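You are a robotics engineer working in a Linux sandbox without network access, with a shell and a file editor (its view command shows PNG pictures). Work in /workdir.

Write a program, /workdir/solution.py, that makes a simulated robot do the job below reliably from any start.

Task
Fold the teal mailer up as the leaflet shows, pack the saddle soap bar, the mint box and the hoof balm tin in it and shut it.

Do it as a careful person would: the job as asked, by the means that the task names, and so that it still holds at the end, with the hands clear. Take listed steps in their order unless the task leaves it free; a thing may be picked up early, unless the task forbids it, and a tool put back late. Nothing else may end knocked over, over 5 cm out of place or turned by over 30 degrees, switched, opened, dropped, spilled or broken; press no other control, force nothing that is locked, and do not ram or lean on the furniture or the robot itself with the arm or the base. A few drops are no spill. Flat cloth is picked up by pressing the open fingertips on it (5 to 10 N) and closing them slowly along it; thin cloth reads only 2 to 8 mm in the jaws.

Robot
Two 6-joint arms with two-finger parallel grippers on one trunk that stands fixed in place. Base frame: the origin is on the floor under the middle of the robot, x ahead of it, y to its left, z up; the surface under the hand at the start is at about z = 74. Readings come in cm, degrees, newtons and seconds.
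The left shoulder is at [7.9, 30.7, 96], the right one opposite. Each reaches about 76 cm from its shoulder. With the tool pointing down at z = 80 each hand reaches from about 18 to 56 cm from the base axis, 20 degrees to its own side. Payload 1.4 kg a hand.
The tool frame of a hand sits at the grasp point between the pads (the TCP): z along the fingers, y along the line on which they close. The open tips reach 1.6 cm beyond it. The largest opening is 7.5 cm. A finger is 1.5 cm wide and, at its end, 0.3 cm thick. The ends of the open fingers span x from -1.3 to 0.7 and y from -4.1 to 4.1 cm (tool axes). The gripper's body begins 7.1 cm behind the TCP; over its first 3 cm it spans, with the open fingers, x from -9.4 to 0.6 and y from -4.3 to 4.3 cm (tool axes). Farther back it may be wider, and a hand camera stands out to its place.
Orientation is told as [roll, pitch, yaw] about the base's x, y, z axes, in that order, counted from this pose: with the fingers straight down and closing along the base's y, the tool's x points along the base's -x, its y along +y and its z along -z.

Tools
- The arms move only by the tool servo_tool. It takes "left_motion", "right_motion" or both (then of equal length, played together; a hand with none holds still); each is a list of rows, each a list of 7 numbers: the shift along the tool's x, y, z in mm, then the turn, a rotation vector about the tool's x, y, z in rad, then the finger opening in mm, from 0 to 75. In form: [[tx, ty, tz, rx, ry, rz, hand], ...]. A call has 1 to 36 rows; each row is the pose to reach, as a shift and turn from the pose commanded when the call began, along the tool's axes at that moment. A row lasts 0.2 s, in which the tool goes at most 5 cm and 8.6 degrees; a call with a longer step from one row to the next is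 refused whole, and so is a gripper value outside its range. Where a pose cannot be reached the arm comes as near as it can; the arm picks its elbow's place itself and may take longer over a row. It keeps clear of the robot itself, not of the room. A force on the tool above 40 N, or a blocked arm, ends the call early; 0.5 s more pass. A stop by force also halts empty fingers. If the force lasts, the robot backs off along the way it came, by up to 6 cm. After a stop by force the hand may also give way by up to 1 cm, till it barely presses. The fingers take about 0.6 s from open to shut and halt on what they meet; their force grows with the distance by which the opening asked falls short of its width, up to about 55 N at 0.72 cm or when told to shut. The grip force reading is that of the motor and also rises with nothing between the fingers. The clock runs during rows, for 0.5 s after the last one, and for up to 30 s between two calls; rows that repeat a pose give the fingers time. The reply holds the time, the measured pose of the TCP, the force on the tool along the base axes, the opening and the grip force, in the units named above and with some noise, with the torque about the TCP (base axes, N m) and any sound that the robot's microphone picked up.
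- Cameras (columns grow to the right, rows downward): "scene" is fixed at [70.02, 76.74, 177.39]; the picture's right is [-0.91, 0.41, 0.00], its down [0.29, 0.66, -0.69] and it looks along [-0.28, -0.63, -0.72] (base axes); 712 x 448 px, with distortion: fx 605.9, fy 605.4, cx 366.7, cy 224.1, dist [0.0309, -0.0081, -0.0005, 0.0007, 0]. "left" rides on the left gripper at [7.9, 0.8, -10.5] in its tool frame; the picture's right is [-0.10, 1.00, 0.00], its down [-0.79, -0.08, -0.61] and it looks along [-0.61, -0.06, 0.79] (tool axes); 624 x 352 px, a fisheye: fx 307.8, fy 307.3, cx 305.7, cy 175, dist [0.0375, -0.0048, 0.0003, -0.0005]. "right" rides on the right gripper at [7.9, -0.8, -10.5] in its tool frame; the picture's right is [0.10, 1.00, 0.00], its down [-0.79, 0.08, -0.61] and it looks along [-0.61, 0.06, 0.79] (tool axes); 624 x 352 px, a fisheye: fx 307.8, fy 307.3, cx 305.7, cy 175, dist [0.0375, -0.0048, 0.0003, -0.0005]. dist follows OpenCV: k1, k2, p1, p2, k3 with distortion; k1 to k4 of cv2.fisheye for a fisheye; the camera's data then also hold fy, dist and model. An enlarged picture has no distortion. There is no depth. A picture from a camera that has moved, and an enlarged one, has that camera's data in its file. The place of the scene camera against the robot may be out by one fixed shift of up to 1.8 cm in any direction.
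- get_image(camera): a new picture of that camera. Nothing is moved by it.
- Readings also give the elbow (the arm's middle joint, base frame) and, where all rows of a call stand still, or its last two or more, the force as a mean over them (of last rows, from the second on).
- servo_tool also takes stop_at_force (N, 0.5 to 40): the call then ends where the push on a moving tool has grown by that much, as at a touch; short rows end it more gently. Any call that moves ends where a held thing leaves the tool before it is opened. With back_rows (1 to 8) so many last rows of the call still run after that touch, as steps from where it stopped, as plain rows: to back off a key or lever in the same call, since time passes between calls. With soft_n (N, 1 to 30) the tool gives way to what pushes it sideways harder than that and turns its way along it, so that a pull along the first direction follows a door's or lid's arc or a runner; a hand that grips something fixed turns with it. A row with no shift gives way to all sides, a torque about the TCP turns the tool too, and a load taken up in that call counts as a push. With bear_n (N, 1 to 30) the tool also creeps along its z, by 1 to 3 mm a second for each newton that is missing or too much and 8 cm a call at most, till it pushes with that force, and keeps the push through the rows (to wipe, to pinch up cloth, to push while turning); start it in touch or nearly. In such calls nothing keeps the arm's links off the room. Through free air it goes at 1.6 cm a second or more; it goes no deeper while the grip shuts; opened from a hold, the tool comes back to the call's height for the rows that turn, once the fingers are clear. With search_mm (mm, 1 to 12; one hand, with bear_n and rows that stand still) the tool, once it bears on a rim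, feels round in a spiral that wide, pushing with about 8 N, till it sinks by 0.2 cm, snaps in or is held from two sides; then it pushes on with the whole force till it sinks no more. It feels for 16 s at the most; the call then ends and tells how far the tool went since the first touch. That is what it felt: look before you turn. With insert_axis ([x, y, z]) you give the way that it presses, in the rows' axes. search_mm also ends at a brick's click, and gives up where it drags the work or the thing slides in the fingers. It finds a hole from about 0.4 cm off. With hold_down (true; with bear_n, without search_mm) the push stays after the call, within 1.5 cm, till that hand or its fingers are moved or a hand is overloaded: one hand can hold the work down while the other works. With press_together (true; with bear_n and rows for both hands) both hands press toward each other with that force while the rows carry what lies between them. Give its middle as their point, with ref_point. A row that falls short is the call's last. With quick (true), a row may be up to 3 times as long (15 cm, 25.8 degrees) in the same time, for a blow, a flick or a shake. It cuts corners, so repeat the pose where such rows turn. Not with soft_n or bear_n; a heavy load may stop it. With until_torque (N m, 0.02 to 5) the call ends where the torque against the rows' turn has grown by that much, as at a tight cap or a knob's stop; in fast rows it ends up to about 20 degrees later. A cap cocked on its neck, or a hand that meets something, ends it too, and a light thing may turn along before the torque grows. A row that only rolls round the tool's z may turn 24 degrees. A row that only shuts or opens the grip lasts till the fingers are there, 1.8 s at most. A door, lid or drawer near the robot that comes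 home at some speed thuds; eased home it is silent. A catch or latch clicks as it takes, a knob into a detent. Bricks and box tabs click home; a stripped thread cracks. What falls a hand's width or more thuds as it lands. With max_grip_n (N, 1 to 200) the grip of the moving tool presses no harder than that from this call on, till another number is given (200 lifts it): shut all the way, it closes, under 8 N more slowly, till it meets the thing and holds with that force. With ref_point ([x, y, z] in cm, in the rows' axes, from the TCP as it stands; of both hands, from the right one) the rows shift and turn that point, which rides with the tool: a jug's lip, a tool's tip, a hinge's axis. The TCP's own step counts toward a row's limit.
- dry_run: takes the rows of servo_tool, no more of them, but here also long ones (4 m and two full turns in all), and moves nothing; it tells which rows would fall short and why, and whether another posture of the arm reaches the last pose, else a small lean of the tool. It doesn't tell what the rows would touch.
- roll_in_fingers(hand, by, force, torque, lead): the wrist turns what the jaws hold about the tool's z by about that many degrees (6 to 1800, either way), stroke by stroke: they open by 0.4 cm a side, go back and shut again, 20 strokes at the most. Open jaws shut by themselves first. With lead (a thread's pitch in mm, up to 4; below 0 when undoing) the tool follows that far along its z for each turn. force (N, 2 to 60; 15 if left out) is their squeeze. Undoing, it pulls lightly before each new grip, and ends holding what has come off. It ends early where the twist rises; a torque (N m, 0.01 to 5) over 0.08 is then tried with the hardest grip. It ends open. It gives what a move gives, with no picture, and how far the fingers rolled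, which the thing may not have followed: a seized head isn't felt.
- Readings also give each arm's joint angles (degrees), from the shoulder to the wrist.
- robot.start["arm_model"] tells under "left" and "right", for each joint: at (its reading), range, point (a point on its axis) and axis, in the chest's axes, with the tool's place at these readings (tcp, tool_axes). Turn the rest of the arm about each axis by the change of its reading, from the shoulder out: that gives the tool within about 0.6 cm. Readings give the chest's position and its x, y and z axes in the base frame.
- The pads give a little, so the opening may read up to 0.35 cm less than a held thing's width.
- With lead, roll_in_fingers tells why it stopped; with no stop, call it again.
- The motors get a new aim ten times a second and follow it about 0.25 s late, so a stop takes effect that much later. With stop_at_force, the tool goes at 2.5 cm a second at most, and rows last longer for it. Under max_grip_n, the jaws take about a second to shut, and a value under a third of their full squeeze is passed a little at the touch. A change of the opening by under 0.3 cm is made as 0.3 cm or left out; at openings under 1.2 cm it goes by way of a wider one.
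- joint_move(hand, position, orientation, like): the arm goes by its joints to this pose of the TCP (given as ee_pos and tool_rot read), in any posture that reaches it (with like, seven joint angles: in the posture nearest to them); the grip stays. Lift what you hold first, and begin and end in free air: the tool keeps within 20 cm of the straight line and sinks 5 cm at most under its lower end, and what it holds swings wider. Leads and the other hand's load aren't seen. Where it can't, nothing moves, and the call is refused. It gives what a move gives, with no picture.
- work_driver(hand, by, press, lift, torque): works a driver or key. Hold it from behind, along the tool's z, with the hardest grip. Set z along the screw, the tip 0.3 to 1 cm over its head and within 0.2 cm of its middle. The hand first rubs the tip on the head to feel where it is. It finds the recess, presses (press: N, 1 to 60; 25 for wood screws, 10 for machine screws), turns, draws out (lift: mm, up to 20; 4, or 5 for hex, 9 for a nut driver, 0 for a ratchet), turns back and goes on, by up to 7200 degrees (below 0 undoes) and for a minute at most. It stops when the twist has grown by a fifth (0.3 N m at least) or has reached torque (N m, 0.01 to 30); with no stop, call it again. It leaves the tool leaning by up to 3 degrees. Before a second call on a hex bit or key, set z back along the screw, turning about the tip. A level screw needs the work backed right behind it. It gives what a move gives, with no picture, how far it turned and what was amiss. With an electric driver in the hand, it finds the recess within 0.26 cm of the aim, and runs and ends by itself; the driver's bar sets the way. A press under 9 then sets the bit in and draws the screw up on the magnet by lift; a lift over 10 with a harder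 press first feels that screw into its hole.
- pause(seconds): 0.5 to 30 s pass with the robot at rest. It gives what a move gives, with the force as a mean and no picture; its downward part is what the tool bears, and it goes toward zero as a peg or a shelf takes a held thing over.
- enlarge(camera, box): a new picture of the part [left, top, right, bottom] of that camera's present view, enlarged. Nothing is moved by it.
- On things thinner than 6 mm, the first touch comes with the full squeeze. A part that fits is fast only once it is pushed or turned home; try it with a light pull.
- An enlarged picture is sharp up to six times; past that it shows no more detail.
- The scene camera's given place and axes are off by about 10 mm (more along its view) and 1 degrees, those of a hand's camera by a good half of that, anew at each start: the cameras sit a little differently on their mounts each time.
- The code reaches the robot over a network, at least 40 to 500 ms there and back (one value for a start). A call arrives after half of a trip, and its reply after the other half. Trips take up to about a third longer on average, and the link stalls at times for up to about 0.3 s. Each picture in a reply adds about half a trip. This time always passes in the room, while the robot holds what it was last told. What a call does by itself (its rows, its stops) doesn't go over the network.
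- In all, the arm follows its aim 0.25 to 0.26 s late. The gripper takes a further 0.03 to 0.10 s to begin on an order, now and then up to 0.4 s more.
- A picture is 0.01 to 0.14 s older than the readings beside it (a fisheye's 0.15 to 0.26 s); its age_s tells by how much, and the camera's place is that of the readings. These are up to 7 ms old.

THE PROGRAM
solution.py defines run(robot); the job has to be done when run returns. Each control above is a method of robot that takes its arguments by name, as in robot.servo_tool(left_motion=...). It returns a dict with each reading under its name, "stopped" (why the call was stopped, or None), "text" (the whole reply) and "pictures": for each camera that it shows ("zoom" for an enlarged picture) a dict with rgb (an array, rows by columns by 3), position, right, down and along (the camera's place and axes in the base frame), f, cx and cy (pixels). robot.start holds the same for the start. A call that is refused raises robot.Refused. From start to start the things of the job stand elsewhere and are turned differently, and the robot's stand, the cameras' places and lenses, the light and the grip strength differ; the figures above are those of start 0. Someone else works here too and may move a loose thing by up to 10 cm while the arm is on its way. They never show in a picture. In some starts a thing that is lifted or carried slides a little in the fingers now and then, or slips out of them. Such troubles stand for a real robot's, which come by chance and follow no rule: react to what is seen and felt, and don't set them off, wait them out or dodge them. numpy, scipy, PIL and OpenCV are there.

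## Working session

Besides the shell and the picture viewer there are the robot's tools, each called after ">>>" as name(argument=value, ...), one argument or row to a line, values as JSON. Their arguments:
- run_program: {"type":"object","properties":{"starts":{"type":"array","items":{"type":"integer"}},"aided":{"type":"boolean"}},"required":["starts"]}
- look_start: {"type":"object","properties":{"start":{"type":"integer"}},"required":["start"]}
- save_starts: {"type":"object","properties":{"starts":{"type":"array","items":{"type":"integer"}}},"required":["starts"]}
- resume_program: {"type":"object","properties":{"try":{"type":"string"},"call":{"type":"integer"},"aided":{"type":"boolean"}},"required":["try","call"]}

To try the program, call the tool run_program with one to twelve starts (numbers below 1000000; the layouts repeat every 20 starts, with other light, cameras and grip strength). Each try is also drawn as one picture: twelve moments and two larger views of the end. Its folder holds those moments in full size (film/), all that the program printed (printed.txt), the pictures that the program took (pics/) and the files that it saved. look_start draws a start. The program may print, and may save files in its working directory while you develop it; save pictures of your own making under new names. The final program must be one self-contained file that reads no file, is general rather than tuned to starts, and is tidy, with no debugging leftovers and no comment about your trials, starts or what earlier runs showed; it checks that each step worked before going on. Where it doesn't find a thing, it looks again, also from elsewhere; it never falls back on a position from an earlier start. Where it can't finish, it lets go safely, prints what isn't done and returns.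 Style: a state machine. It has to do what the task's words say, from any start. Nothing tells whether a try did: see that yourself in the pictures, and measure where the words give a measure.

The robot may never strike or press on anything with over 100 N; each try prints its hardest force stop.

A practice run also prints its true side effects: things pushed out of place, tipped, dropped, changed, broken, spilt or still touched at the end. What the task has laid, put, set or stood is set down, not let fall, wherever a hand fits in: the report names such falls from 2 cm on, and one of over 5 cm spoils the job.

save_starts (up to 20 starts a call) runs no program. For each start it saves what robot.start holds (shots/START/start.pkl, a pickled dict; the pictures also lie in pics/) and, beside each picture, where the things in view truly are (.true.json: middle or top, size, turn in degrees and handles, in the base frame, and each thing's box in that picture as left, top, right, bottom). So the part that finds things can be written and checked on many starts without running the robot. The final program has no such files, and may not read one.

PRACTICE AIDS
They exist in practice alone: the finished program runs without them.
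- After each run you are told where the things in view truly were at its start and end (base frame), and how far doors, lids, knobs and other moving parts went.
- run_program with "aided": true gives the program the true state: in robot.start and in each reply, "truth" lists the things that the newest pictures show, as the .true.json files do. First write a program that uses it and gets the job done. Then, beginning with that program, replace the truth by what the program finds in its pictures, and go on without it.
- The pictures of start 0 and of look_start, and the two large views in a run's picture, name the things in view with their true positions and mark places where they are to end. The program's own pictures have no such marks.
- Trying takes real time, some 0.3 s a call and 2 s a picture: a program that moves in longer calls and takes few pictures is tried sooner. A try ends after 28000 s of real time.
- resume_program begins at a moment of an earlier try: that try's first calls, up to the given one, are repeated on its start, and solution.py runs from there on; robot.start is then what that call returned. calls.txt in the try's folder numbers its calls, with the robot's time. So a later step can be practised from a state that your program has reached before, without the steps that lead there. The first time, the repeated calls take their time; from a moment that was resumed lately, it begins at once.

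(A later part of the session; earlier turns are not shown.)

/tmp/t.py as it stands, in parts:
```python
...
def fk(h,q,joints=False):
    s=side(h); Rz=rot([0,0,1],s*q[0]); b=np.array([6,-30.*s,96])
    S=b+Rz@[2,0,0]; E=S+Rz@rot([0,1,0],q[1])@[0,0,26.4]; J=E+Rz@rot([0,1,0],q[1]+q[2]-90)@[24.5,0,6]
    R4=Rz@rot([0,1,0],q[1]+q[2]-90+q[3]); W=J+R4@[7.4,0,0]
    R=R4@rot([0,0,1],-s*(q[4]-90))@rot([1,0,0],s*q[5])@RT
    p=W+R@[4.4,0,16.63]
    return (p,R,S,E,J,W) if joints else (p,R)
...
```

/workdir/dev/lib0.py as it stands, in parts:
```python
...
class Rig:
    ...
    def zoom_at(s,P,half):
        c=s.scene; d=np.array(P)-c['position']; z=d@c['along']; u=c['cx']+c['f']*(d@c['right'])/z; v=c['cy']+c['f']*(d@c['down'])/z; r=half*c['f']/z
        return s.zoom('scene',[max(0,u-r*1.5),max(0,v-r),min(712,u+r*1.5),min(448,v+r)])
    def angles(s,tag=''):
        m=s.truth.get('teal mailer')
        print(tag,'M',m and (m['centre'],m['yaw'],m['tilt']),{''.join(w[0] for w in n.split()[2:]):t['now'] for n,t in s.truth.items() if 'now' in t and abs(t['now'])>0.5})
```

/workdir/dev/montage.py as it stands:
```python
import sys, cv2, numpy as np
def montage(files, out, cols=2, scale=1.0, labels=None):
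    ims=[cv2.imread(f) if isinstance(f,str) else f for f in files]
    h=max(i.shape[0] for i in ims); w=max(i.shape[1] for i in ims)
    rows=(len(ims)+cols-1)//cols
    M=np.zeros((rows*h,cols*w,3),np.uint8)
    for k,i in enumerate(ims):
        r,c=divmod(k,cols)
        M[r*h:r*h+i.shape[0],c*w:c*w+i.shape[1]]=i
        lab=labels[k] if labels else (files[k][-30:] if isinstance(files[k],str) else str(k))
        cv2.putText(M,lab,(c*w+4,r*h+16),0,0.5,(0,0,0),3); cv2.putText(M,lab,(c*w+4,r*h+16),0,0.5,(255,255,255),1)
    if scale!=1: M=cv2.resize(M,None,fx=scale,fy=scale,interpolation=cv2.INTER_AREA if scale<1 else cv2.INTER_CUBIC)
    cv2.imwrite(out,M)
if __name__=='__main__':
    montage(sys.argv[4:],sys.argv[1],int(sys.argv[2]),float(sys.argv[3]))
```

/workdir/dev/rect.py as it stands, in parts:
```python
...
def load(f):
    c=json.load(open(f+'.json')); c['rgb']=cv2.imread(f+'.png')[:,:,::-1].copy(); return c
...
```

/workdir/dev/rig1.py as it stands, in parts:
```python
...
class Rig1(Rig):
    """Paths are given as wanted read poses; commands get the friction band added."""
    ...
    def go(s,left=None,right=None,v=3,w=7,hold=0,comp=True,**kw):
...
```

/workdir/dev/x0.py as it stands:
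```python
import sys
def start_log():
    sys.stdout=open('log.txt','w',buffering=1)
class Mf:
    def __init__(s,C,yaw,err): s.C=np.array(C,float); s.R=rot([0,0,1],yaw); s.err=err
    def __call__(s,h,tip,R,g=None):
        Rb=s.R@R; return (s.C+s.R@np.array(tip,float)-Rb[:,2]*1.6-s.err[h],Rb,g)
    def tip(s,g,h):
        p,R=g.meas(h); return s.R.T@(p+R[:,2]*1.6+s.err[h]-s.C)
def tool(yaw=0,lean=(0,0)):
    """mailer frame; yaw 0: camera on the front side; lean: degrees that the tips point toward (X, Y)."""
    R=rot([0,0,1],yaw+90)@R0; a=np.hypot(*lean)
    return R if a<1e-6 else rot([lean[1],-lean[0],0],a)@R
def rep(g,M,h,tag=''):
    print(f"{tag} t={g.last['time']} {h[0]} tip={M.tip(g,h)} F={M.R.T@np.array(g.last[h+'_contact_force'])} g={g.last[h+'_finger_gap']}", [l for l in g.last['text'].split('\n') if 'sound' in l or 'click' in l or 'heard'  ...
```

View /workdir/view/a.png

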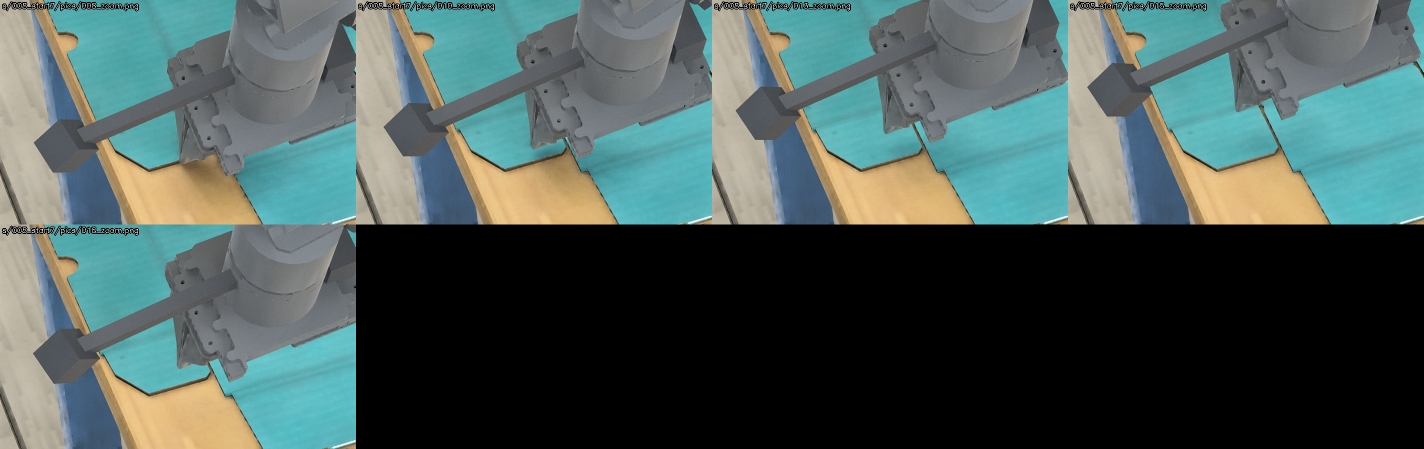

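```bash
cd /workdir; cat > dev/e4.py <<'EOF'
def run(robot):
    start_log(); g=Rig1(robot)
    M=Mf([38.3,-1,74],-90,{'left':np.array([-.3,.4,-.2]),'right':np.array([-.7,-.4,0])})
    RL=tool(-20,(25,10))
    g.go(left=[M('left',[-6,1,6],RL,0)],right=[M('right',[15,-8,6],tool(),0)],v=2.5,w=4.5,hold=3)
    g.go(left=[M('left',[-6,1,-1.5],RL)],v=.7,hold=2); rep(g,M,'left','press')
    def look(tag): g.zoom_at(M.C+M.R@[11,0,2],11); g.angles(tag)
    def trial(name,R,gap,Y,hx,ex):
        out=R[:,1]*np.sign(R[0,1])*gap/20 if gap else np.zeros(3)
        P=lambda x,z:M('right',np.array([x,Y,z])-out,R,gap)
        tip=lambda:M.tip(g,'right')+out
        g.go(right=[M('right',M.tip(g,'right')*[1,1,0]+[0,0,7],M.R.T@g.want['right'][1]),P(ex+1.3,7),P(ex+1.3,1)],v=2,w=5,hold=1)
        g.go(right=[P(ex+1.3,-.2)],v=.4,hold=2); zc=tip()[2]
        g.go(right=[P(ex+1.3,zc-.1),P(ex+.3,zc-.15)],v=.2,hold=1); a=tip(); f0=M.R.T@g.last['right_contact_force']
        g.go(right=[P(ex-.6,zc-.1)],v=.2,hold=2); print(name,'zc',zc.round(2),a,f0,tip(),M.R.T@g.last['right_contact_force'])
        r=ex-hx-.6
        for a0,a1 in ((0,20),(20,45)):
            g.go(right=[P(hx+r*np.cos(a),zc+r*np.sin(a)) for a in np.radians(np.linspace(a0,a1,7))],hold=2); print('   ',tip(),M.R.T@g.last['right_contact_force']); look(f'   arc {a1}')
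        g.go(right=[P(ex+1.5,3.5)],v=1,hold=1); look('   free')
        return abs(g.truth.get('teal mailer right '+('front' if Y<0 else 'back')+' ear',{'now':0})['now'])>3
    Ys=[-8,8]
    for name,R,gap in (('open 30',tool(0,(-30,0)),75),('shut 0',tool(),0),('open 12',tool(0,(-12,0)),75),('shut 12',tool(0,(-12,0)),0),('open 45',tool(0,(-45,0)),75),('flat side',tool(-90,(-10,0)),0),('flared',tool(90,(-10,0)),0)):
        if trial(name,R,gap,Ys[0],8.99,13.58): Ys.pop(0)
        if not Ys: break
EOF
cat dev/lib0.py dev/kin0.py dev/rig1.py dev/x0.py dev/e4.py > solution.py
```

```text
(no output)
```

>>> run_program(
  starts=[7],
  aided=true,
)

```text
start 7: the program ran to its end; ended at 138 s after 73 calls; force stops 0; side effects: prize box is still touched; picture: runs/009_start7/film.png
truly, at the start (base frame, cm): teal mailer middle [38.3, -1.0, 74.1], turned -90.0 degrees; saddle soap bar middle [64.7, 21.2, 74.9], turned -48.0 degrees; teal mailer inside top [38.7, -1.0, 74.3], turned -90.0 degrees; mint box middle [52.5, 30.1, 74.8], turned 78.0 degrees; hoof balm tin middle [36.5, -51.7, 74.9], turned 162.0 degrees; teal mailer right front ear middle [30.0, -12.2, 74.1], turned to -0.0 degrees (shut 90.0, open 0.0); teal mailer right outer wall middle [38.2, -13.5, 74.1], turned to -0.0 degrees (shut 90.0, open 0.0); teal mailer right wall top middle [38.2, -17.0, 74.1], turned to -0.0 degrees (shut 90.0, open 0.0); teal mailer left front ear middle [30.2, 10.3, 74.1], turned to -0.0 degrees (shut 90.0, open 0.0); teal mailer front wall middle [30.0, -1.0, 74.1], turned to 0.0 degrees (shut 90.0, open 0.0); teal mailer right inner wall middle [38.2, -20.4, 74.1], turned to -0.0 degrees (shut 90.0, open 0.0); teal mailer left outer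 wall middle [38.3, 11.5, 74.1], turned to -0.0 degrees (shut 90.0, open 0.0); teal mailer left wall top middle [38.3, 15.0, 74.1], turned to -0.0 degrees (shut 90.0, open 0.0); teal mailer left inner wall middle [38.4, 18.4, 74.1], turned to -0.0 degrees (shut 90.0, open 0.0); teal mailer right back ear middle [46.4, -12.3, 74.1], turned to 0.0 degrees (shut 90.0, open 0.0); teal mailer left back ear middle [46.5, 10.2, 74.1], turned to 0.0 degrees (shut 90.0, open 0.0)
truly, at the end (base frame, cm): teal mailer middle [38.1, -1.1, 74.1], turned -94.0 degrees; saddle soap bar middle [64.7, 21.2, 74.9], turned -48.0 degrees; teal mailer inside top [38.5, -1.1, 74.3], turned -94.0 degrees; mint box middle [52.5, 30.1, 74.8], turned 78.0 degrees; hoof balm tin middle [36.5, -51.7, 74.9], turned 162.0 degrees; teal mailer left outer wall middle [38.9, 11.4, 74.2], turned to 0.0 degrees (shut 90.0, open 0.0); teal mailer right front ear middle [29.3, -11.8, 74.2], turned to -0.0 degrees (shut 90.0, open 0.0); teal mailer right wall top middle [37.1, -17.0, 74.1], turned to 0.0 degrees (shut 90.0, open 0.0); teal mailer right outer wall middle [37.3, -13.6, 74.1], turned to -0.0 degrees (shut 90.0, open 0.0); teal mailer left back ear middle [47.0, 9.6, 74.2], turned to 0.0 degrees (shut 90.0, open 0.0); teal mailer right inner wall middle [36.9, -20.4, 74.2], turned to -0.0 degrees (shut 90.0, open 0.0); teal mailer left wall top middle [39.2, 14.9, 74.2], turned to -0.0 degrees (shut 90.0, open 0.0); teal mailer back wall middle [46.4, -1.6, 74.1], turned to 0.0 degrees (shut 90.0, open 0.0); teal mailer left front ear middle [30.7, 10.7, 74.2], turned to 0.0 degrees (shut 90.0, open 0.0); teal mailer front wall middle [29.9, -0.5, 74.2], turned to 0.0 degrees (shut 90.0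, open 0.0); teal mailer left inner wall middle [39.4, 18.3, 74.2], turned to -0.0 degrees (shut 90.0, open 0.0)
truly, parts that move: teal mailer right front ear turns from 90 (shut) to 0 (open) degrees: -0 at the start, -0 to 0.3 on the way, -0 at the end; teal mailer right outer wall turns from 90 (shut) to 0 (open) degrees: -0 at the start, -0 to -0 on the way, -0 at the end; teal mailer right wall top turns from 90 (shut) to 0 (open) degrees: -0 at the start, -0 to -0 on the way, 0 at the end; teal mailer left front ear turns from 90 (shut) to 0 (open) degrees: -0 at the start, -0 to -0 on the way, 0 at the end; teal mailer front wall turns from 90 (shut) to 0 (open) degrees: 0 at the start, 0 to 0 on the way, 0 at the end; teal mailer right inner wall turns from 90 (shut) to 0 (open) degrees: -0 at the start, -0 to -0 on the way, -0 at the end; teal mailer left outer wall turns from 90 (shut) to 0 (open) degrees: -0 at the start, -0 to -0 on the way, 0 at the end; teal mailer left wall top turns from 90 (shut) to 0 (open) degrees: -0 at the start, -0 to -0 on the way, -0 at the end
```

```bash
cd /workdir; d=$(ls -d runs/* | tail -1); cat $d/log.txt; python3 dev/montage.py view/a.png 3 0.6 $(ls $d/pics/*zoom.png | head -9)
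```

```text
press t=6.3 l tip=[-5.97  0.79  0.4 ] F=[-4.7 -2.6 14.5] g=0.0 []
open 30 zc 0.29 [13.89 -7.72  0.39] [ 3.7 -3.1  5.3] [13.76 -7.69  0.28] [ 5.9 -1.9  8.2]
    [13.09 -7.8   1.27] [ 0.8 -0.4 -2.5]
   arc 20 M ([38.3, -1.0, 74.1], -90.0, 0) {}
    [12.11 -7.83  2.85] [ 0.5  0.3 -2.4]
   arc 45 M ([38.3, -1.0, 74.1], -90.0, 0) {}
   free M ([38.3, -1.0, 74.1], -90.0, 0) {}
shut 0 zc -0.06 [14.75 -8.05 -0.04] [ 4.1 -2.4  2.6] [14.11 -8.11 -0.01] [ 5.  -2.1  2.4]
    [13.22 -8.01  1.32] [ 1.3 -0.9 -1.6]
   arc 20 M ([38.3, -1.1, 74.1], -90.0, 0) {}
    [12.26 -7.79  2.64] [ 0.7 -0.5 -2.3]
   arc 45 M ([38.3, -1.1, 74.1], -90.0, 0) {}
   free M ([38.3, -1.1, 74.1], -90.0, 0) {}
open 12 zc 0.09 [14.19 -7.91  0.08] [ 3.6 -2.8  3. ] [13.85 -8.   -0.04] [ 3.9 -2.1  3. ]
    [13.12 -7.82  1.3 ] [-0.4 -0.1 -3.1]
   arc 20 M ([38.3, -1.1, 74.1], -90.0, 0) {}
    [12.2  -7.77  2.79] [-0.3 -0.2 -1.7]
   arc 45 M ([38.3, -1.1, 74.1], -90.0, 0) {}
   free M ([38.3, -1.1, 74.1], -90.0, 0) {}
shut 12 zc 0.05 [14.14 -8.    0.07] [ 3.8 -2.5  4.1] [14.11 -8.03  0.06] [ 4.8 -1.8  4.1]
    [13.09 -7.98  1.37] [ 0.7  1.2 -0.9]
   arc 20 M ([38.3, -1.1, 74.1], -90.0, 0) {}
    [12.08 -7.92  2.79] [ 2.1  0.4 -0.9]
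   arc 45 M ([38.3, -1.1, 74.1], -90.0, 0) {}
   free M ([38.3, -1.1, 74.1], -90.0, 0) {}
open 45 zc 0.47 [14.08 -8.06  0.44] [4.9 2.1 3.3] [13.78 -8.02  0.37] [6.1 1.2 3.7]
    [13.09 -7.79  1.45] [ 0.9 -1.  -2.3]
   arc 20 M ([38.3, -1.1, 74.1], -91.0, 0) {}
    [12.11 -7.78  2.97] [ 0.6 -0.4 -2.4]
   arc 45 M ([38.3, -1.1, 74.1], -91.0, 0) {}
   free M ([38.3, -1.1, 74.1], -91.0, 0) {}
flat side zc -0.04 [14.8  -6.88 -0.01] [ 6.  -1.6  7.6] [14.52 -6.77 -0.06] [ 8.9 -2.3  8.6]
    [13.14 -7.63  1.17] [-0.2 -1.1 -1.6]
   arc 20 M ([38.1, -1.0, 74.1], -94.0, 0) {}
    [12.18 -7.78  2.66] [ 1.  -0.1 -3.2]
   arc 45 M ([38.1, -1.0, 74.1], -94.0, 0) {}
   free M ([38.1, -1.0, 74.1], -94.0, 0) {}
flared zc -0.04 [14.63 -7.98 -0.03] [ 2.7 -2.3  1.5] [14.47 -8.15 -0.05] [ 5.1 -1.3  3.2]
    [13.04 -7.65  1.37] [ 0.8  1.2 -0.9]
   arc 20 M ([38.1, -1.1, 74.1], -94.0, 0) {}
    [12.11 -7.67  2.82] [ 0.3 -0.1 -2.6]
   arc 45 M ([38.1, -1.1, 74.1], -94.0, 0) {}
   free M ([38.1, -1.1, 74.1], -94.0, 0) {}
```

View /workdir/view/a.png

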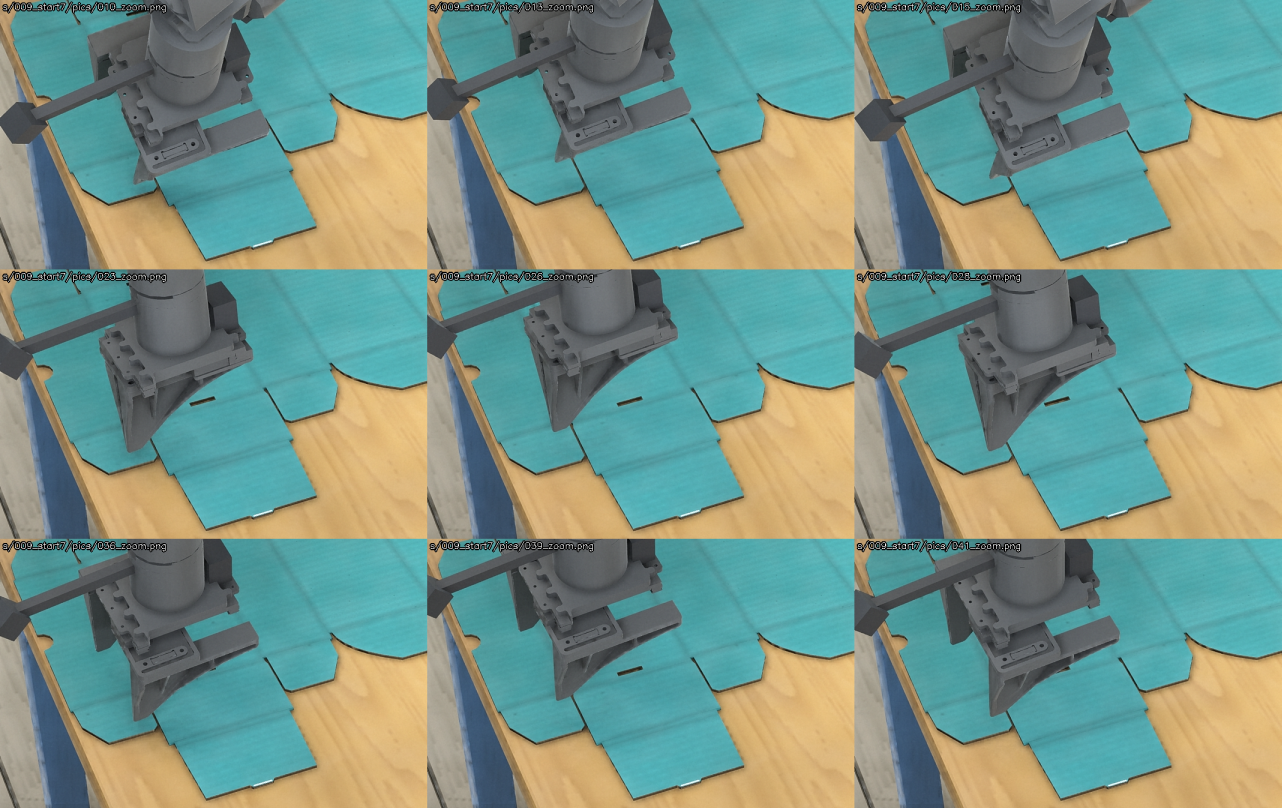

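```bash
cd /workdir; cat > dev/e4.py <<'EOF'
def run(robot):
    start_log(); g=Rig1(robot)
    M=Mf([38.3,-1,74],-90,{'left':np.array([-.3,.4,-.2]),'right':np.array([-.7,-.3,0])})
    RL=tool(0,(25,0))
    g.go(left=[M('left',[2,2.5,6],RL,0)],right=[M('right',[23,2.5,6],tool(),0)],v=2.5,w=4.5,hold=3)
    g.go(left=[M('left',[2,2.5,0],RL),M('left',[2.6,2.5,-2],RL)],v=.7,hold=2); rep(g,M,'left','press')
    def look(tag): g.zoom_at(M.C+M.R@[17,0,2],9); g.angles(tag)
    def trial(name,R,gap,Y,hx,ex,pre):
        out=R[:,1]*np.sign(R[0,1])*gap/20 if gap else np.zeros(3)
        P=lambda x,z:M('right',np.array([x,Y,z])-out,R,gap)
        tip=lambda:M.tip(g,'right')+out
        g.go(right=[M('right',M.tip(g,'right')*[1,1,0]+[0,0,7],M.R.T@g.want['right'][1]),P(ex+1.3,7),P(ex+1.3,1)],v=2,w=5,hold=1)
        g.go(right=[P(ex+1.3,-.2)],v=.4,hold=2); zc=tip()[2]
        g.go(right=[P(ex+1.3,zc-.1),P(ex-pre,zc-.1)],v=.3,hold=2); print(name,'zc',zc.round(2),tip(),M.R.T@g.last['right_contact_force'])
        r=ex-hx-pre
        for dz in (.5,1,1.5,2.5,4):
            g.go(right=[P(hx+np.sqrt(r*r-dz*dz),zc+dz)],v=.25,hold=1); print('   ',dz,tip(),M.R.T@g.last['right_contact_force'])
            if tip()[0]<ex-1.2: break
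        look('   up')
        return any(abs(t.get('now',0))>3 for t in g.truth.values())
    for name,R,gap in (('open 30',tool(0,(-30,0)),75),('open 10',tool(0,(-10,0)),75),('shut 10',tool(0,(-10,0)),0),('open 50',tool(0,(-50,0)),75)):
        if trial(name,R,gap,2.5,9.33,22.23,2.0): break
EOF
cat dev/lib0.py dev/kin0.py dev/rig1.py dev/x0.py dev/e4.py > solution.py
```

```text
(no output)
```

>>> run_program(
  starts=[7],
  aided=true,
)

```text
start 7: the program ran to its end; ended at 25 s after 11 calls; force stops 0; side effects: prize box is still touched; prize box right inner is still touched; picture: runs/010_start7/film.png
truly, at the start (base frame, cm): teal mailer middle [38.3, -1.0, 74.1], turned -90.0 degrees; saddle soap bar middle [64.7, 21.2, 74.9], turned -48.0 degrees; teal mailer inside top [38.7, -1.0, 74.3], turned -90.0 degrees; mint box middle [52.5, 30.1, 74.8], turned 78.0 degrees; hoof balm tin middle [36.5, -51.7, 74.9], turned 162.0 degrees; teal mailer right front ear middle [30.0, -12.2, 74.1], turned to -0.0 degrees (shut 90.0, open 0.0); teal mailer right outer wall middle [38.2, -13.5, 74.1], turned to -0.0 degrees (shut 90.0, open 0.0); teal mailer right wall top middle [38.2, -17.0, 74.1], turned to -0.0 degrees (shut 90.0, open 0.0); teal mailer left front ear middle [30.2, 10.3, 74.1], turned to -0.0 degrees (shut 90.0, open 0.0); teal mailer front wall middle [30.0, -1.0, 74.1], turned to 0.0 degrees (shut 90.0, open 0.0); teal mailer right inner wall middle [38.2, -20.4, 74.1], turned to -0.0 degrees (shut 90.0, open 0.0); teal mailer left outer wall middle [38.3, 11.5, 74.1], turned to -0.0 degrees (shut 90.0, open 0.0); teal mailer left wall top middle [38.3, 15.0, 74.1], turned to -0.0 degrees (shut 90.0, open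 0.0); teal mailer left inner wall middle [38.4, 18.4, 74.1], turned to -0.0 degrees (shut 90.0, open 0.0); teal mailer right back ear middle [46.4, -12.3, 74.1], turned to 0.0 degrees (shut 90.0, open 0.0); teal mailer left back ear middle [46.5, 10.2, 74.1], turned to 0.0 degrees (shut 90.0, open 0.0)
truly, at the end (base frame, cm): teal mailer middle [38.6, -1.9, 74.1], turned -90.0 degrees; saddle soap bar middle [64.7, 21.2, 74.9], turned -48.0 degrees; teal mailer inside top [39.0, -1.9, 74.3], turned -90.0 degrees; mint box middle [52.5, 30.1, 74.8], turned 78.0 degrees; hoof balm tin middle [36.5, -51.7, 74.9], turned 162.0 degrees; teal mailer back wall middle [47.0, -1.9, 74.1], turned to 0.0 degrees (shut 90.0, open 0.0); teal mailer right inner wall middle [38.6, -20.8, 76.1], turned to 15.8 degrees (shut 90.0, open 0.0); teal mailer right wall top middle [38.6, -17.9, 74.3], turned to 16.1 degrees (shut 90.0, open 0.0); teal mailer right outer wall middle [38.6, -14.4, 74.2], turned to 0.6 degrees (shut 90.0, open 0.0); teal mailer right back ear middle [46.8, -13.2, 74.2], turned to 0.0 degrees (shut 90.0, open 0.0); teal mailer front wall middle [30.4, -1.9, 74.2], turned to 0.0 degrees (shut 90.0, open 0.0); teal mailer lid middle [55.1, -2.0, 74.1], turned to -0.0 degrees (shut 90.0, open 0.0); teal mailer left back ear middle [46.8, 9.3, 74.2], turned to 0.0 degrees (shut 90.0, open 0.0); teal mailer left outer wall middle [38.7, 10.6, 74.2], turned to 0.0 degrees (shut 90.0, open 0.0); teal mailer right front ear middle [30.5, -13.1, 74.2], turned to 0.0 degrees (shut 90.0, open 0.0); teal mailer right lid wing middle [55.0, -12.5, 74.2], turned to 0.0 degrees (shut 90.0, open 0.0)
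truly, parts that move: teal mailer right front ear turns from 90 (shut) to 0 (open) degrees: -0 at the start, -0 to -0 on the way, 0 at the end; teal mailer right outer wall turns from 90 (shut) to 0 (open) degrees: -0 at the start, -0 to 0.6 on the way, 0.6 at the end; teal mailer right wall top turns from 90 (shut) to 0 (open) degrees: -0 at the start, -0 to 16.1 on the way, 16.1 at the end; teal mailer left front ear turns from 90 (shut) to 0 (open) degrees: -0 at the start, -0 to -0 on the way, -0 at the end; teal mailer front wall turns from 90 (shut) to 0 (open) degrees: 0 at the start, 0 to 0 on the way, 0 at the end; teal mailer right inner wall turns from 90 (shut) to 0 (open) degrees: -0 at the start, -0 to 15.8 on the way, 15.8 at the end; teal mailer left outer wall turns from 90 (shut) to 0 (open) degrees: -0 at the start, -0 to -0 on the way, 0 at the end; teal mailer left wall top turns from 90 (shut) to 0 (open) degrees: -0 at the start, -0 to -0 on the way, -0 at the end
```

```bash
cd /workdir; d=$(ls -d runs/* | tail -1); cat $d/log.txt; python3 dev/montage.py view/a.png 2 0.7 $(ls $d/pics/*zoom.png | head -9)
```

```text
press t=6.7 l tip=[3.17 2.93 0.35] F=[-6.1 -4.6  9.7] g=0.0 []
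open 30 zc 0.4 [22.9   2.57  0.18] [8.1 2.1 4.1]
    0.5 [22.87  2.54  0.18] [ 7.5 -0.4 -1. ]
    1 [22.86  2.61  0.44] [ 7.3  0.3 -1.6]
    1.5 [22.82  2.59  1.06] [ 8.3  1.2 -2.1]
    2.5 [22.58  2.58  2.03] [ 6.  -0.4 -0.9]
    4 [21.92  2.58  3.6 ] [ 5.7 -1.1 -0.6]
   up M ([38.6, -1.9, 74.1], -90.0, 0) {'riw': 15.6, 'rwt': 16.1, 'row': 0.6}
```

View /workdir/view/a.png

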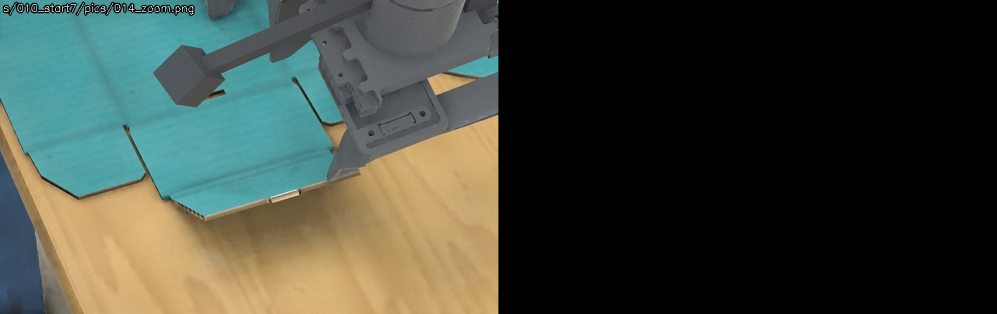

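```bash
cd /workdir
cat dev/lib0.py dev/kin0.py > /tmp/t.py; cat >> /tmp/t.py <<'EOF'
def jac(h,q):
    p,R=fk(h,q); J=np.zeros((6,6))
    for j in range(6):
        p1,R1=fk(h,q+np.eye(6)[j]*1e-3); J[:3,j]=(p1-p)/100/np.radians(1e-3); J[3:,j]=Rot.from_matrix(R1@R.T).as_rotvec()/np.radians(1e-3)
    return J
for run in ('005_start7','005_start18'):
  L=pickle.load(open(f'runs/{run}/log.pkl','rb'))
  for h in H:
    tau=np.array([jac(h,l['m'][h]).T@np.r_[l['F'][h],l['T'][h]] for l in L]); e=np.radians([l['m'][h]-l['q'][h] for l in L])
    print(run,h,[ (round(np.polyfit(e[:,j],tau[:,j],1)[0],1),round(np.corrcoef(e[:,j],tau[:,j])[0,1],2)) for j in range(6)])
EOF
python3 /tmp/t.py | sed 's/np.float64//g'
```

```text
005_start7 left [((19.8), (0.72)), ((-1.5), (-0.06)), ((50.4), (0.84)), ((-1.5), (-0.04)), ((1.2), (0.17)), ((1.6), (0.56))]
005_start7 right [((16.6), (0.59)), ((2.7), (0.12)), ((44.1), (0.82)), ((-8.3), (-0.24)), ((2.1), (0.32)), ((2.4), (0.64))]
005_start18 left [((11.8), (0.42)), ((-2.6), (-0.11)), ((45.7), (0.81)), ((-3.8), (-0.11)), ((2.4), (0.36)), ((1.7), (0.63))]
005_start18 right [((20.1), (0.61)), ((3.2), (0.15)), ((48.0), (0.84)), ((-7.1), (-0.26)), ((0.8), (0.11)), ((1.7), (0.54))]
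```

```bash
cd /workdir; ls; ls dev runs view | head -100
```

```text
dev
pics
runs
shots
solution.py
start0
view
dev:
e1.py
e2.py
e3.py
e4.py
kin0.py
lib0.py
montage.py
rect.py
rig1.py
vis0.py
x0.py

runs:
002_start11
003_start13
004_start11
005_start18
005_start7
006_start18
006_start7
007_start7
008_start7
009_start7
010_start7

view:
a.png
b.png
rect0.png
rect1.png
```

```bash
cd /workdir; for f in lib0 kin0 rig1 x0 e4; do echo "#### $f"; cat dev/$f.py; done
```

```text
#### lib0
import numpy as np, time, pickle
from scipy.spatial.transform import Rotation as Rot
np.set_printoptions(precision=2, suppress=True, linewidth=160)
R0=np.diag([-1.,1,-1])
def rpy2R(r): return Rot.from_euler('xyz',r,degrees=True).as_matrix()@R0
def R2rpy(R): return Rot.from_matrix(R@R0).as_euler('xyz',degrees=True)
def rot(axis,deg):
    a=np.array(axis,float); return Rot.from_rotvec(a/np.linalg.norm(a)*np.radians(deg)).as_matrix()
def unit(v): v=np.array(v,float); return v/np.linalg.norm(v)
def frame(z,x):
    z=unit(z); x=np.array(x,float); x=unit(x-z*(x@z)); return np.stack([x,np.cross(z,x),z],1)
H=('left','right')
class Rig:
    def __init__(s,robot):
        s.r=robot; s.last=robot.start; s.cmd={}; s.g={}
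        for h in H: s.sync(h); s.g[h]=s.last[h+'_finger_gap']*10 if s.last[h+'_finger_gap']<7.4 else 75
        s.n=0
    def meas(s,h): return np.array(s.last[h+'_ee_pos']), rpy2R(s.last[h+'_tool_rot'])
    def sync(s,h): s.cmd[h]=s.meas(h)
    def interp(s,h,wps,v,w):
        p,R=s.cmd[h]; g=s.g[h]; out=[]
        for wp in wps:
            p1=np.array(wp[0],float) if wp[0] is not None else p; R1=wp[1] if len(wp)>1 and wp[1] is not None else R; g1=wp[2] if len(wp)>2 and wp[2] is not None else g
            rv=Rot.from_matrix(R.T@R1).as_rotvec()
            n=int(max(1,np.ceil(np.linalg.norm(p1-p)/v-1e-6),np.ceil(np.degrees(np.linalg.norm(rv))/w-1e-6)))
            for k in range(1,n+1): out.append((p+(p1-p)*k/n,R@Rot.from_rotvec(rv*k/n).as_matrix(),g+(g1-g)*k/n))
            p,R,g=p1,R1,g1
        return out
    def move(s,left=None,right=None,v=3,w=7,hold=0,**kw):
        P={h:s.interp(h,x,v,w) for h,x in (('left',left),('right',right)) if x is not None}
        n=max(len(x) for x in P.values())+hold
        for h in P: P[h]+= [P[h][-1]]*(n-len(P[h]))
        for i in range(0,n,36):
            a={}
            for h in P:
                p0,Rz=s.cmd[h]
                a[h+'_motion']=[[*(Rz.T@(p-p0)*10).tolist(),*Rot.from_matrix(Rz.T@R).as_rotvec().tolist(),float(np.clip(g,0,75))] for p,R,g in P[h][i:i+36]]
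            s.last=s.r.servo_tool(**a,**kw); s.n+=1
            for h in P:
                p,R,g=P[h][i:i+36][-1]; s.cmd[h]=(p,R); s.g[h]=g
            if s.last['stopped']:
                print('STOP',s.last['stopped'])
                for h in P: s.sync(h)
                break
        return s.last
    def show(s,h,tag=''):
        p,R=s.meas(h); pc,Rc=s.cmd[h]
        print(f"{tag} t={s.last['time']} {h[0]} p={p} e={p-pc} re={Rot.from_matrix(R@Rc.T).as_rotvec(degrees=True)} F={s.last[h+'_contact_force']} q={s.last[h+'_joint angles']} g={s.last[h+'_finger_gap']}")
    def pic(s,cam):
        r=s.r.get_image(camera=cam); s.truth={t['name']:t for t in r.get('truth',[])}; return r['pictures'][cam]
    def zoom(s,cam,box):
        r=s.r.enlarge(camera=cam,box=[int(b) for b in box]); s.truth={t['name']:t for t in r.get('truth',[])}; return r['pictures']['zoom']
    def zoom_at(s,P,half):
        c=s.scene; d=np.array(P)-c['position']; z=d@c['along']; u=c['cx']+c['f']*(d@c['right'])/z; v=c['cy']+c['f']*(d@c['down'])/z; r=half*c['f']/z
        return s.zoom('scene',[max(0,u-r*1.5),max(0,v-r),min(712,u+r*1.5),min(448,v+r)])
    def angles(s,tag=''):
        m=s.truth.get('teal mailer')
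        print(tag,'M',m and (m['centre'],m['yaw'],m['tilt']),{''.join(w[0] for w in n.split()[2:]):t['now'] for n,t in s.truth.items() if 'now' in t and abs(t['now'])>0.5})
#### kin0
RT=np.array([[0,0,1.],[0,1,0],[-1,0,0]])
QLO=np.array([-148,-88,2,-88,2,-118.]); QHI=np.array([173,118,175,88,178,118.])
FORE=np.hypot(24.5,6); FORE_A=np.degrees(np.arctan2(6,24.5))
def side(h): return 1 if h=='right' else -1
def fk(h,q,joints=False):
    s=side(h); Rz=rot([0,0,1],s*q[0]); b=np.array([6,-30.*s,96])
    S=b+Rz@[2,0,0]; E=S+Rz@rot([0,1,0],q[1])@[0,0,26.4]; J=E+Rz@rot([0,1,0],q[1]+q[2]-90)@[24.5,0,6]
    R4=Rz@rot([0,1,0],q[1]+q[2]-90+q[3]); W=J+R4@[7.4,0,0]
    R=R4@rot([0,0,1],-s*(q[4]-90))@rot([1,0,0],s*q[5])@RT
    p=W+R@[4.4,0,16.63]
    return (p,R,S,E,J,W) if joints else (p,R)
def ik(h,p,R):
    s=side(h); W=np.array(p)-R@[4.4,0,16.63]-[6,-30.*s,96]
    q1=np.degrees(np.arctan2(W[1],W[0])); r=np.hypot(W[0],W[1])-2
    phi,a,q6=Rot.from_matrix(rot([0,0,1],-q1)@R@RT.T).as_euler('YZX',degrees=True)
    u=r-7.4*np.cos(np.radians(phi)); w=W[2]+7.4*np.sin(np.radians(phi)); d=np.hypot(u,w)
    c=(26.4**2+FORE**2-d*d)/(2*26.4*FORE); inner=np.degrees(np.arccos(np.clip(c,-1,1)))
    q3=180-inner+FORE_A
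    q2=90-np.degrees(np.arctan2(w,u))-np.degrees(np.arccos(np.clip((26.4**2+d*d-FORE**2)/(2*26.4*d),-1,1)))
    return np.array([s*q1,q2,q3,phi-q2-q3+90,90-s*a,s*q6]), 26.4+FORE-d
def qread(r,h): return np.array(r[h+'_joint angles'])[[0,1,3,4,5,6]]
#### rig1
BAND=np.array([.38,1.15,.87,.85,.9,.9]); BIAS=np.array([0,.1,.14,.1,0,0])
class Rig1(Rig):
    """Paths are given as wanted read poses; commands get the friction band added."""
    def __init__(s,robot):
        super().__init__(robot); s.want=dict(s.cmd); s.lead={h:np.zeros(6) for h in H}; s.scene=robot.start['pictures']['scene']
    def go(s,left=None,right=None,v=3,w=7,hold=0,comp=True,**kw):
        sent=s.cmd; s.cmd=dict(s.want)
        P={h:s.interp(h,x,v,w) for h,x in (('left',left),('right',right)) if x is not None}
        s.cmd=sent; rows={}; n=max(len(x) for x in P.values())+hold
        for h,path in P.items():
            path+= [path[-1]]*(n-len(path))
            q=ik(h,*s.want[h])[0]; rows[h]=[]
            for p,R,gap in path:
                q1,slack=ik(h,p,R)
                if slack<0.3 or (q1<QLO).any() or (q1>QHI).any(): print('LIMIT',h,p,q1,slack)
                if comp: s.lead[h]=np.clip(s.lead[h]+(q1-q)*6,-BAND,BAND)
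                q=q1; rows[h].append((*fk(h,q+s.lead[h]-BIAS),gap))
            s.want[h]=path[-1][:2]
        for i in range(0,n,36):
            a={}
            for h in rows:
                p0,Rz=s.cmd[h]
                a[h+'_motion']=[[*(Rz.T@(p-p0)*10).tolist(),*Rot.from_matrix(Rz.T@R).as_rotvec().tolist(),float(np.clip(g,0,75))] for p,R,g in rows[h][i:i+36]]
            s.last=s.r.servo_tool(**a,**kw); s.n+=1
            for h in rows:
                p,R,g=rows[h][i:i+36][-1]; s.cmd[h]=(p,R); s.g[h]=g
            if s.last['stopped']:
                print('STOP',s.last['stopped'])
                for h in rows: s.sync(h); s.want[h]=s.cmd[h]; s.lead[h]*=0
                break
        return s.last
    def wait(s,t=0.5): s.last=s.r.pause(seconds=t)
    def show(s,h,tag=''):
        p,R=s.meas(h); pc,Rc=s.want[h]
        print(f"{tag} t={s.last['time']} {h[0]} tip={p+R[:,2]*1.6} e={p-pc} dq={qread(s.last,h)-ik(h,pc,Rc)[0]} F={s.last[h+'_contact_force']} g={s.last[h+'_finger_gap']}")
#### x0
import sys
def start_log():
    sys.stdout=open('log.txt','w',buffering=1)
class Mf:
    def __init__(s,C,yaw,err): s.C=np.array(C,float); s.R=rot([0,0,1],yaw); s.err=err
    def __call__(s,h,tip,R,g=None):
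        Rb=s.R@R; return (s.C+s.R@np.array(tip,float)-Rb[:,2]*1.6-s.err[h],Rb,g)
    def tip(s,g,h):
        p,R=g.meas(h); return s.R.T@(p+R[:,2]*1.6+s.err[h]-s.C)
def tool(yaw=0,lean=(0,0)):
    """mailer frame; yaw 0: camera on the front side; lean: degrees that the tips point toward (X, Y)."""
    R=rot([0,0,1],yaw+90)@R0; a=np.hypot(*lean)
    return R if a<1e-6 else rot([lean[1],-lean[0],0],a)@R
def rep(g,M,h,tag=''):
    print(f"{tag} t={g.last['time']} {h[0]} tip={M.tip(g,h)} F={M.R.T@np.array(g.last[h+'_contact_force'])} g={g.last[h+'_finger_gap']}", [l for l in g.last['text'].split('\n') if 'sound' in l or 'click' in l or 'heard' in l])
#### e4
def run(robot):
    start_log(); g=Rig1(robot)
    M=Mf([38.3,-1,74],-90,{'left':np.array([-.3,.4,-.2]),'right':np.array([-.7,-.3,0])})
    RL=tool(0,(25,0))
    g.go(left=[M('left',[2,2.5,6],RL,0)],right=[M('right',[23,2.5,6],tool(),0)],v=2.5,w=4.5,hold=3)
    g.go(left=[M('left',[2,2.5,0],RL),M('left',[2.6,2.5,-2],RL)],v=.7,hold=2); rep(g,M,'left','press')
    def look(tag): g.zoom_at(M.C+M.R@[17,0,2],9); g.angles(tag)
    def trial(name,R,gap,Y,hx,ex,pre):
        out=R[:,1]*np.sign(R[0,1])*gap/20 if gap else np.zeros(3)
        P=lambda x,z:M('right',np.array([x,Y,z])-out,R,gap)
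        tip=lambda:M.tip(g,'right')+out
        g.go(right=[M('right',M.tip(g,'right')*[1,1,0]+[0,0,7],M.R.T@g.want['right'][1]),P(ex+1.3,7),P(ex+1.3,1)],v=2,w=5,hold=1)
        g.go(right=[P(ex+1.3,-.2)],v=.4,hold=2); zc=tip()[2]
        g.go(right=[P(ex+1.3,zc-.1),P(ex-pre,zc-.1)],v=.3,hold=2); print(name,'zc',zc.round(2),tip(),M.R.T@g.last['right_contact_force'])
        r=ex-hx-pre
        for dz in (.5,1,1.5,2.5,4):
            g.go(right=[P(hx+np.sqrt(r*r-dz*dz),zc+dz)],v=.25,hold=1); print('   ',dz,tip(),M.R.T@g.last['right_contact_force'])
            if tip()[0]<ex-1.2: break
        look('   up')
        return any(abs(t.get('now',0))>3 for t in g.truth.values())
    for name,R,gap in (('open 30',tool(0,(-30,0)),75),('open 10',tool(0,(-10,0)),75),('shut 10',tool(0,(-10,0)),0),('open 50',tool(0,(-50,0)),75)):
        if trial(name,R,gap,2.5,9.33,22.23,2.0): break
```

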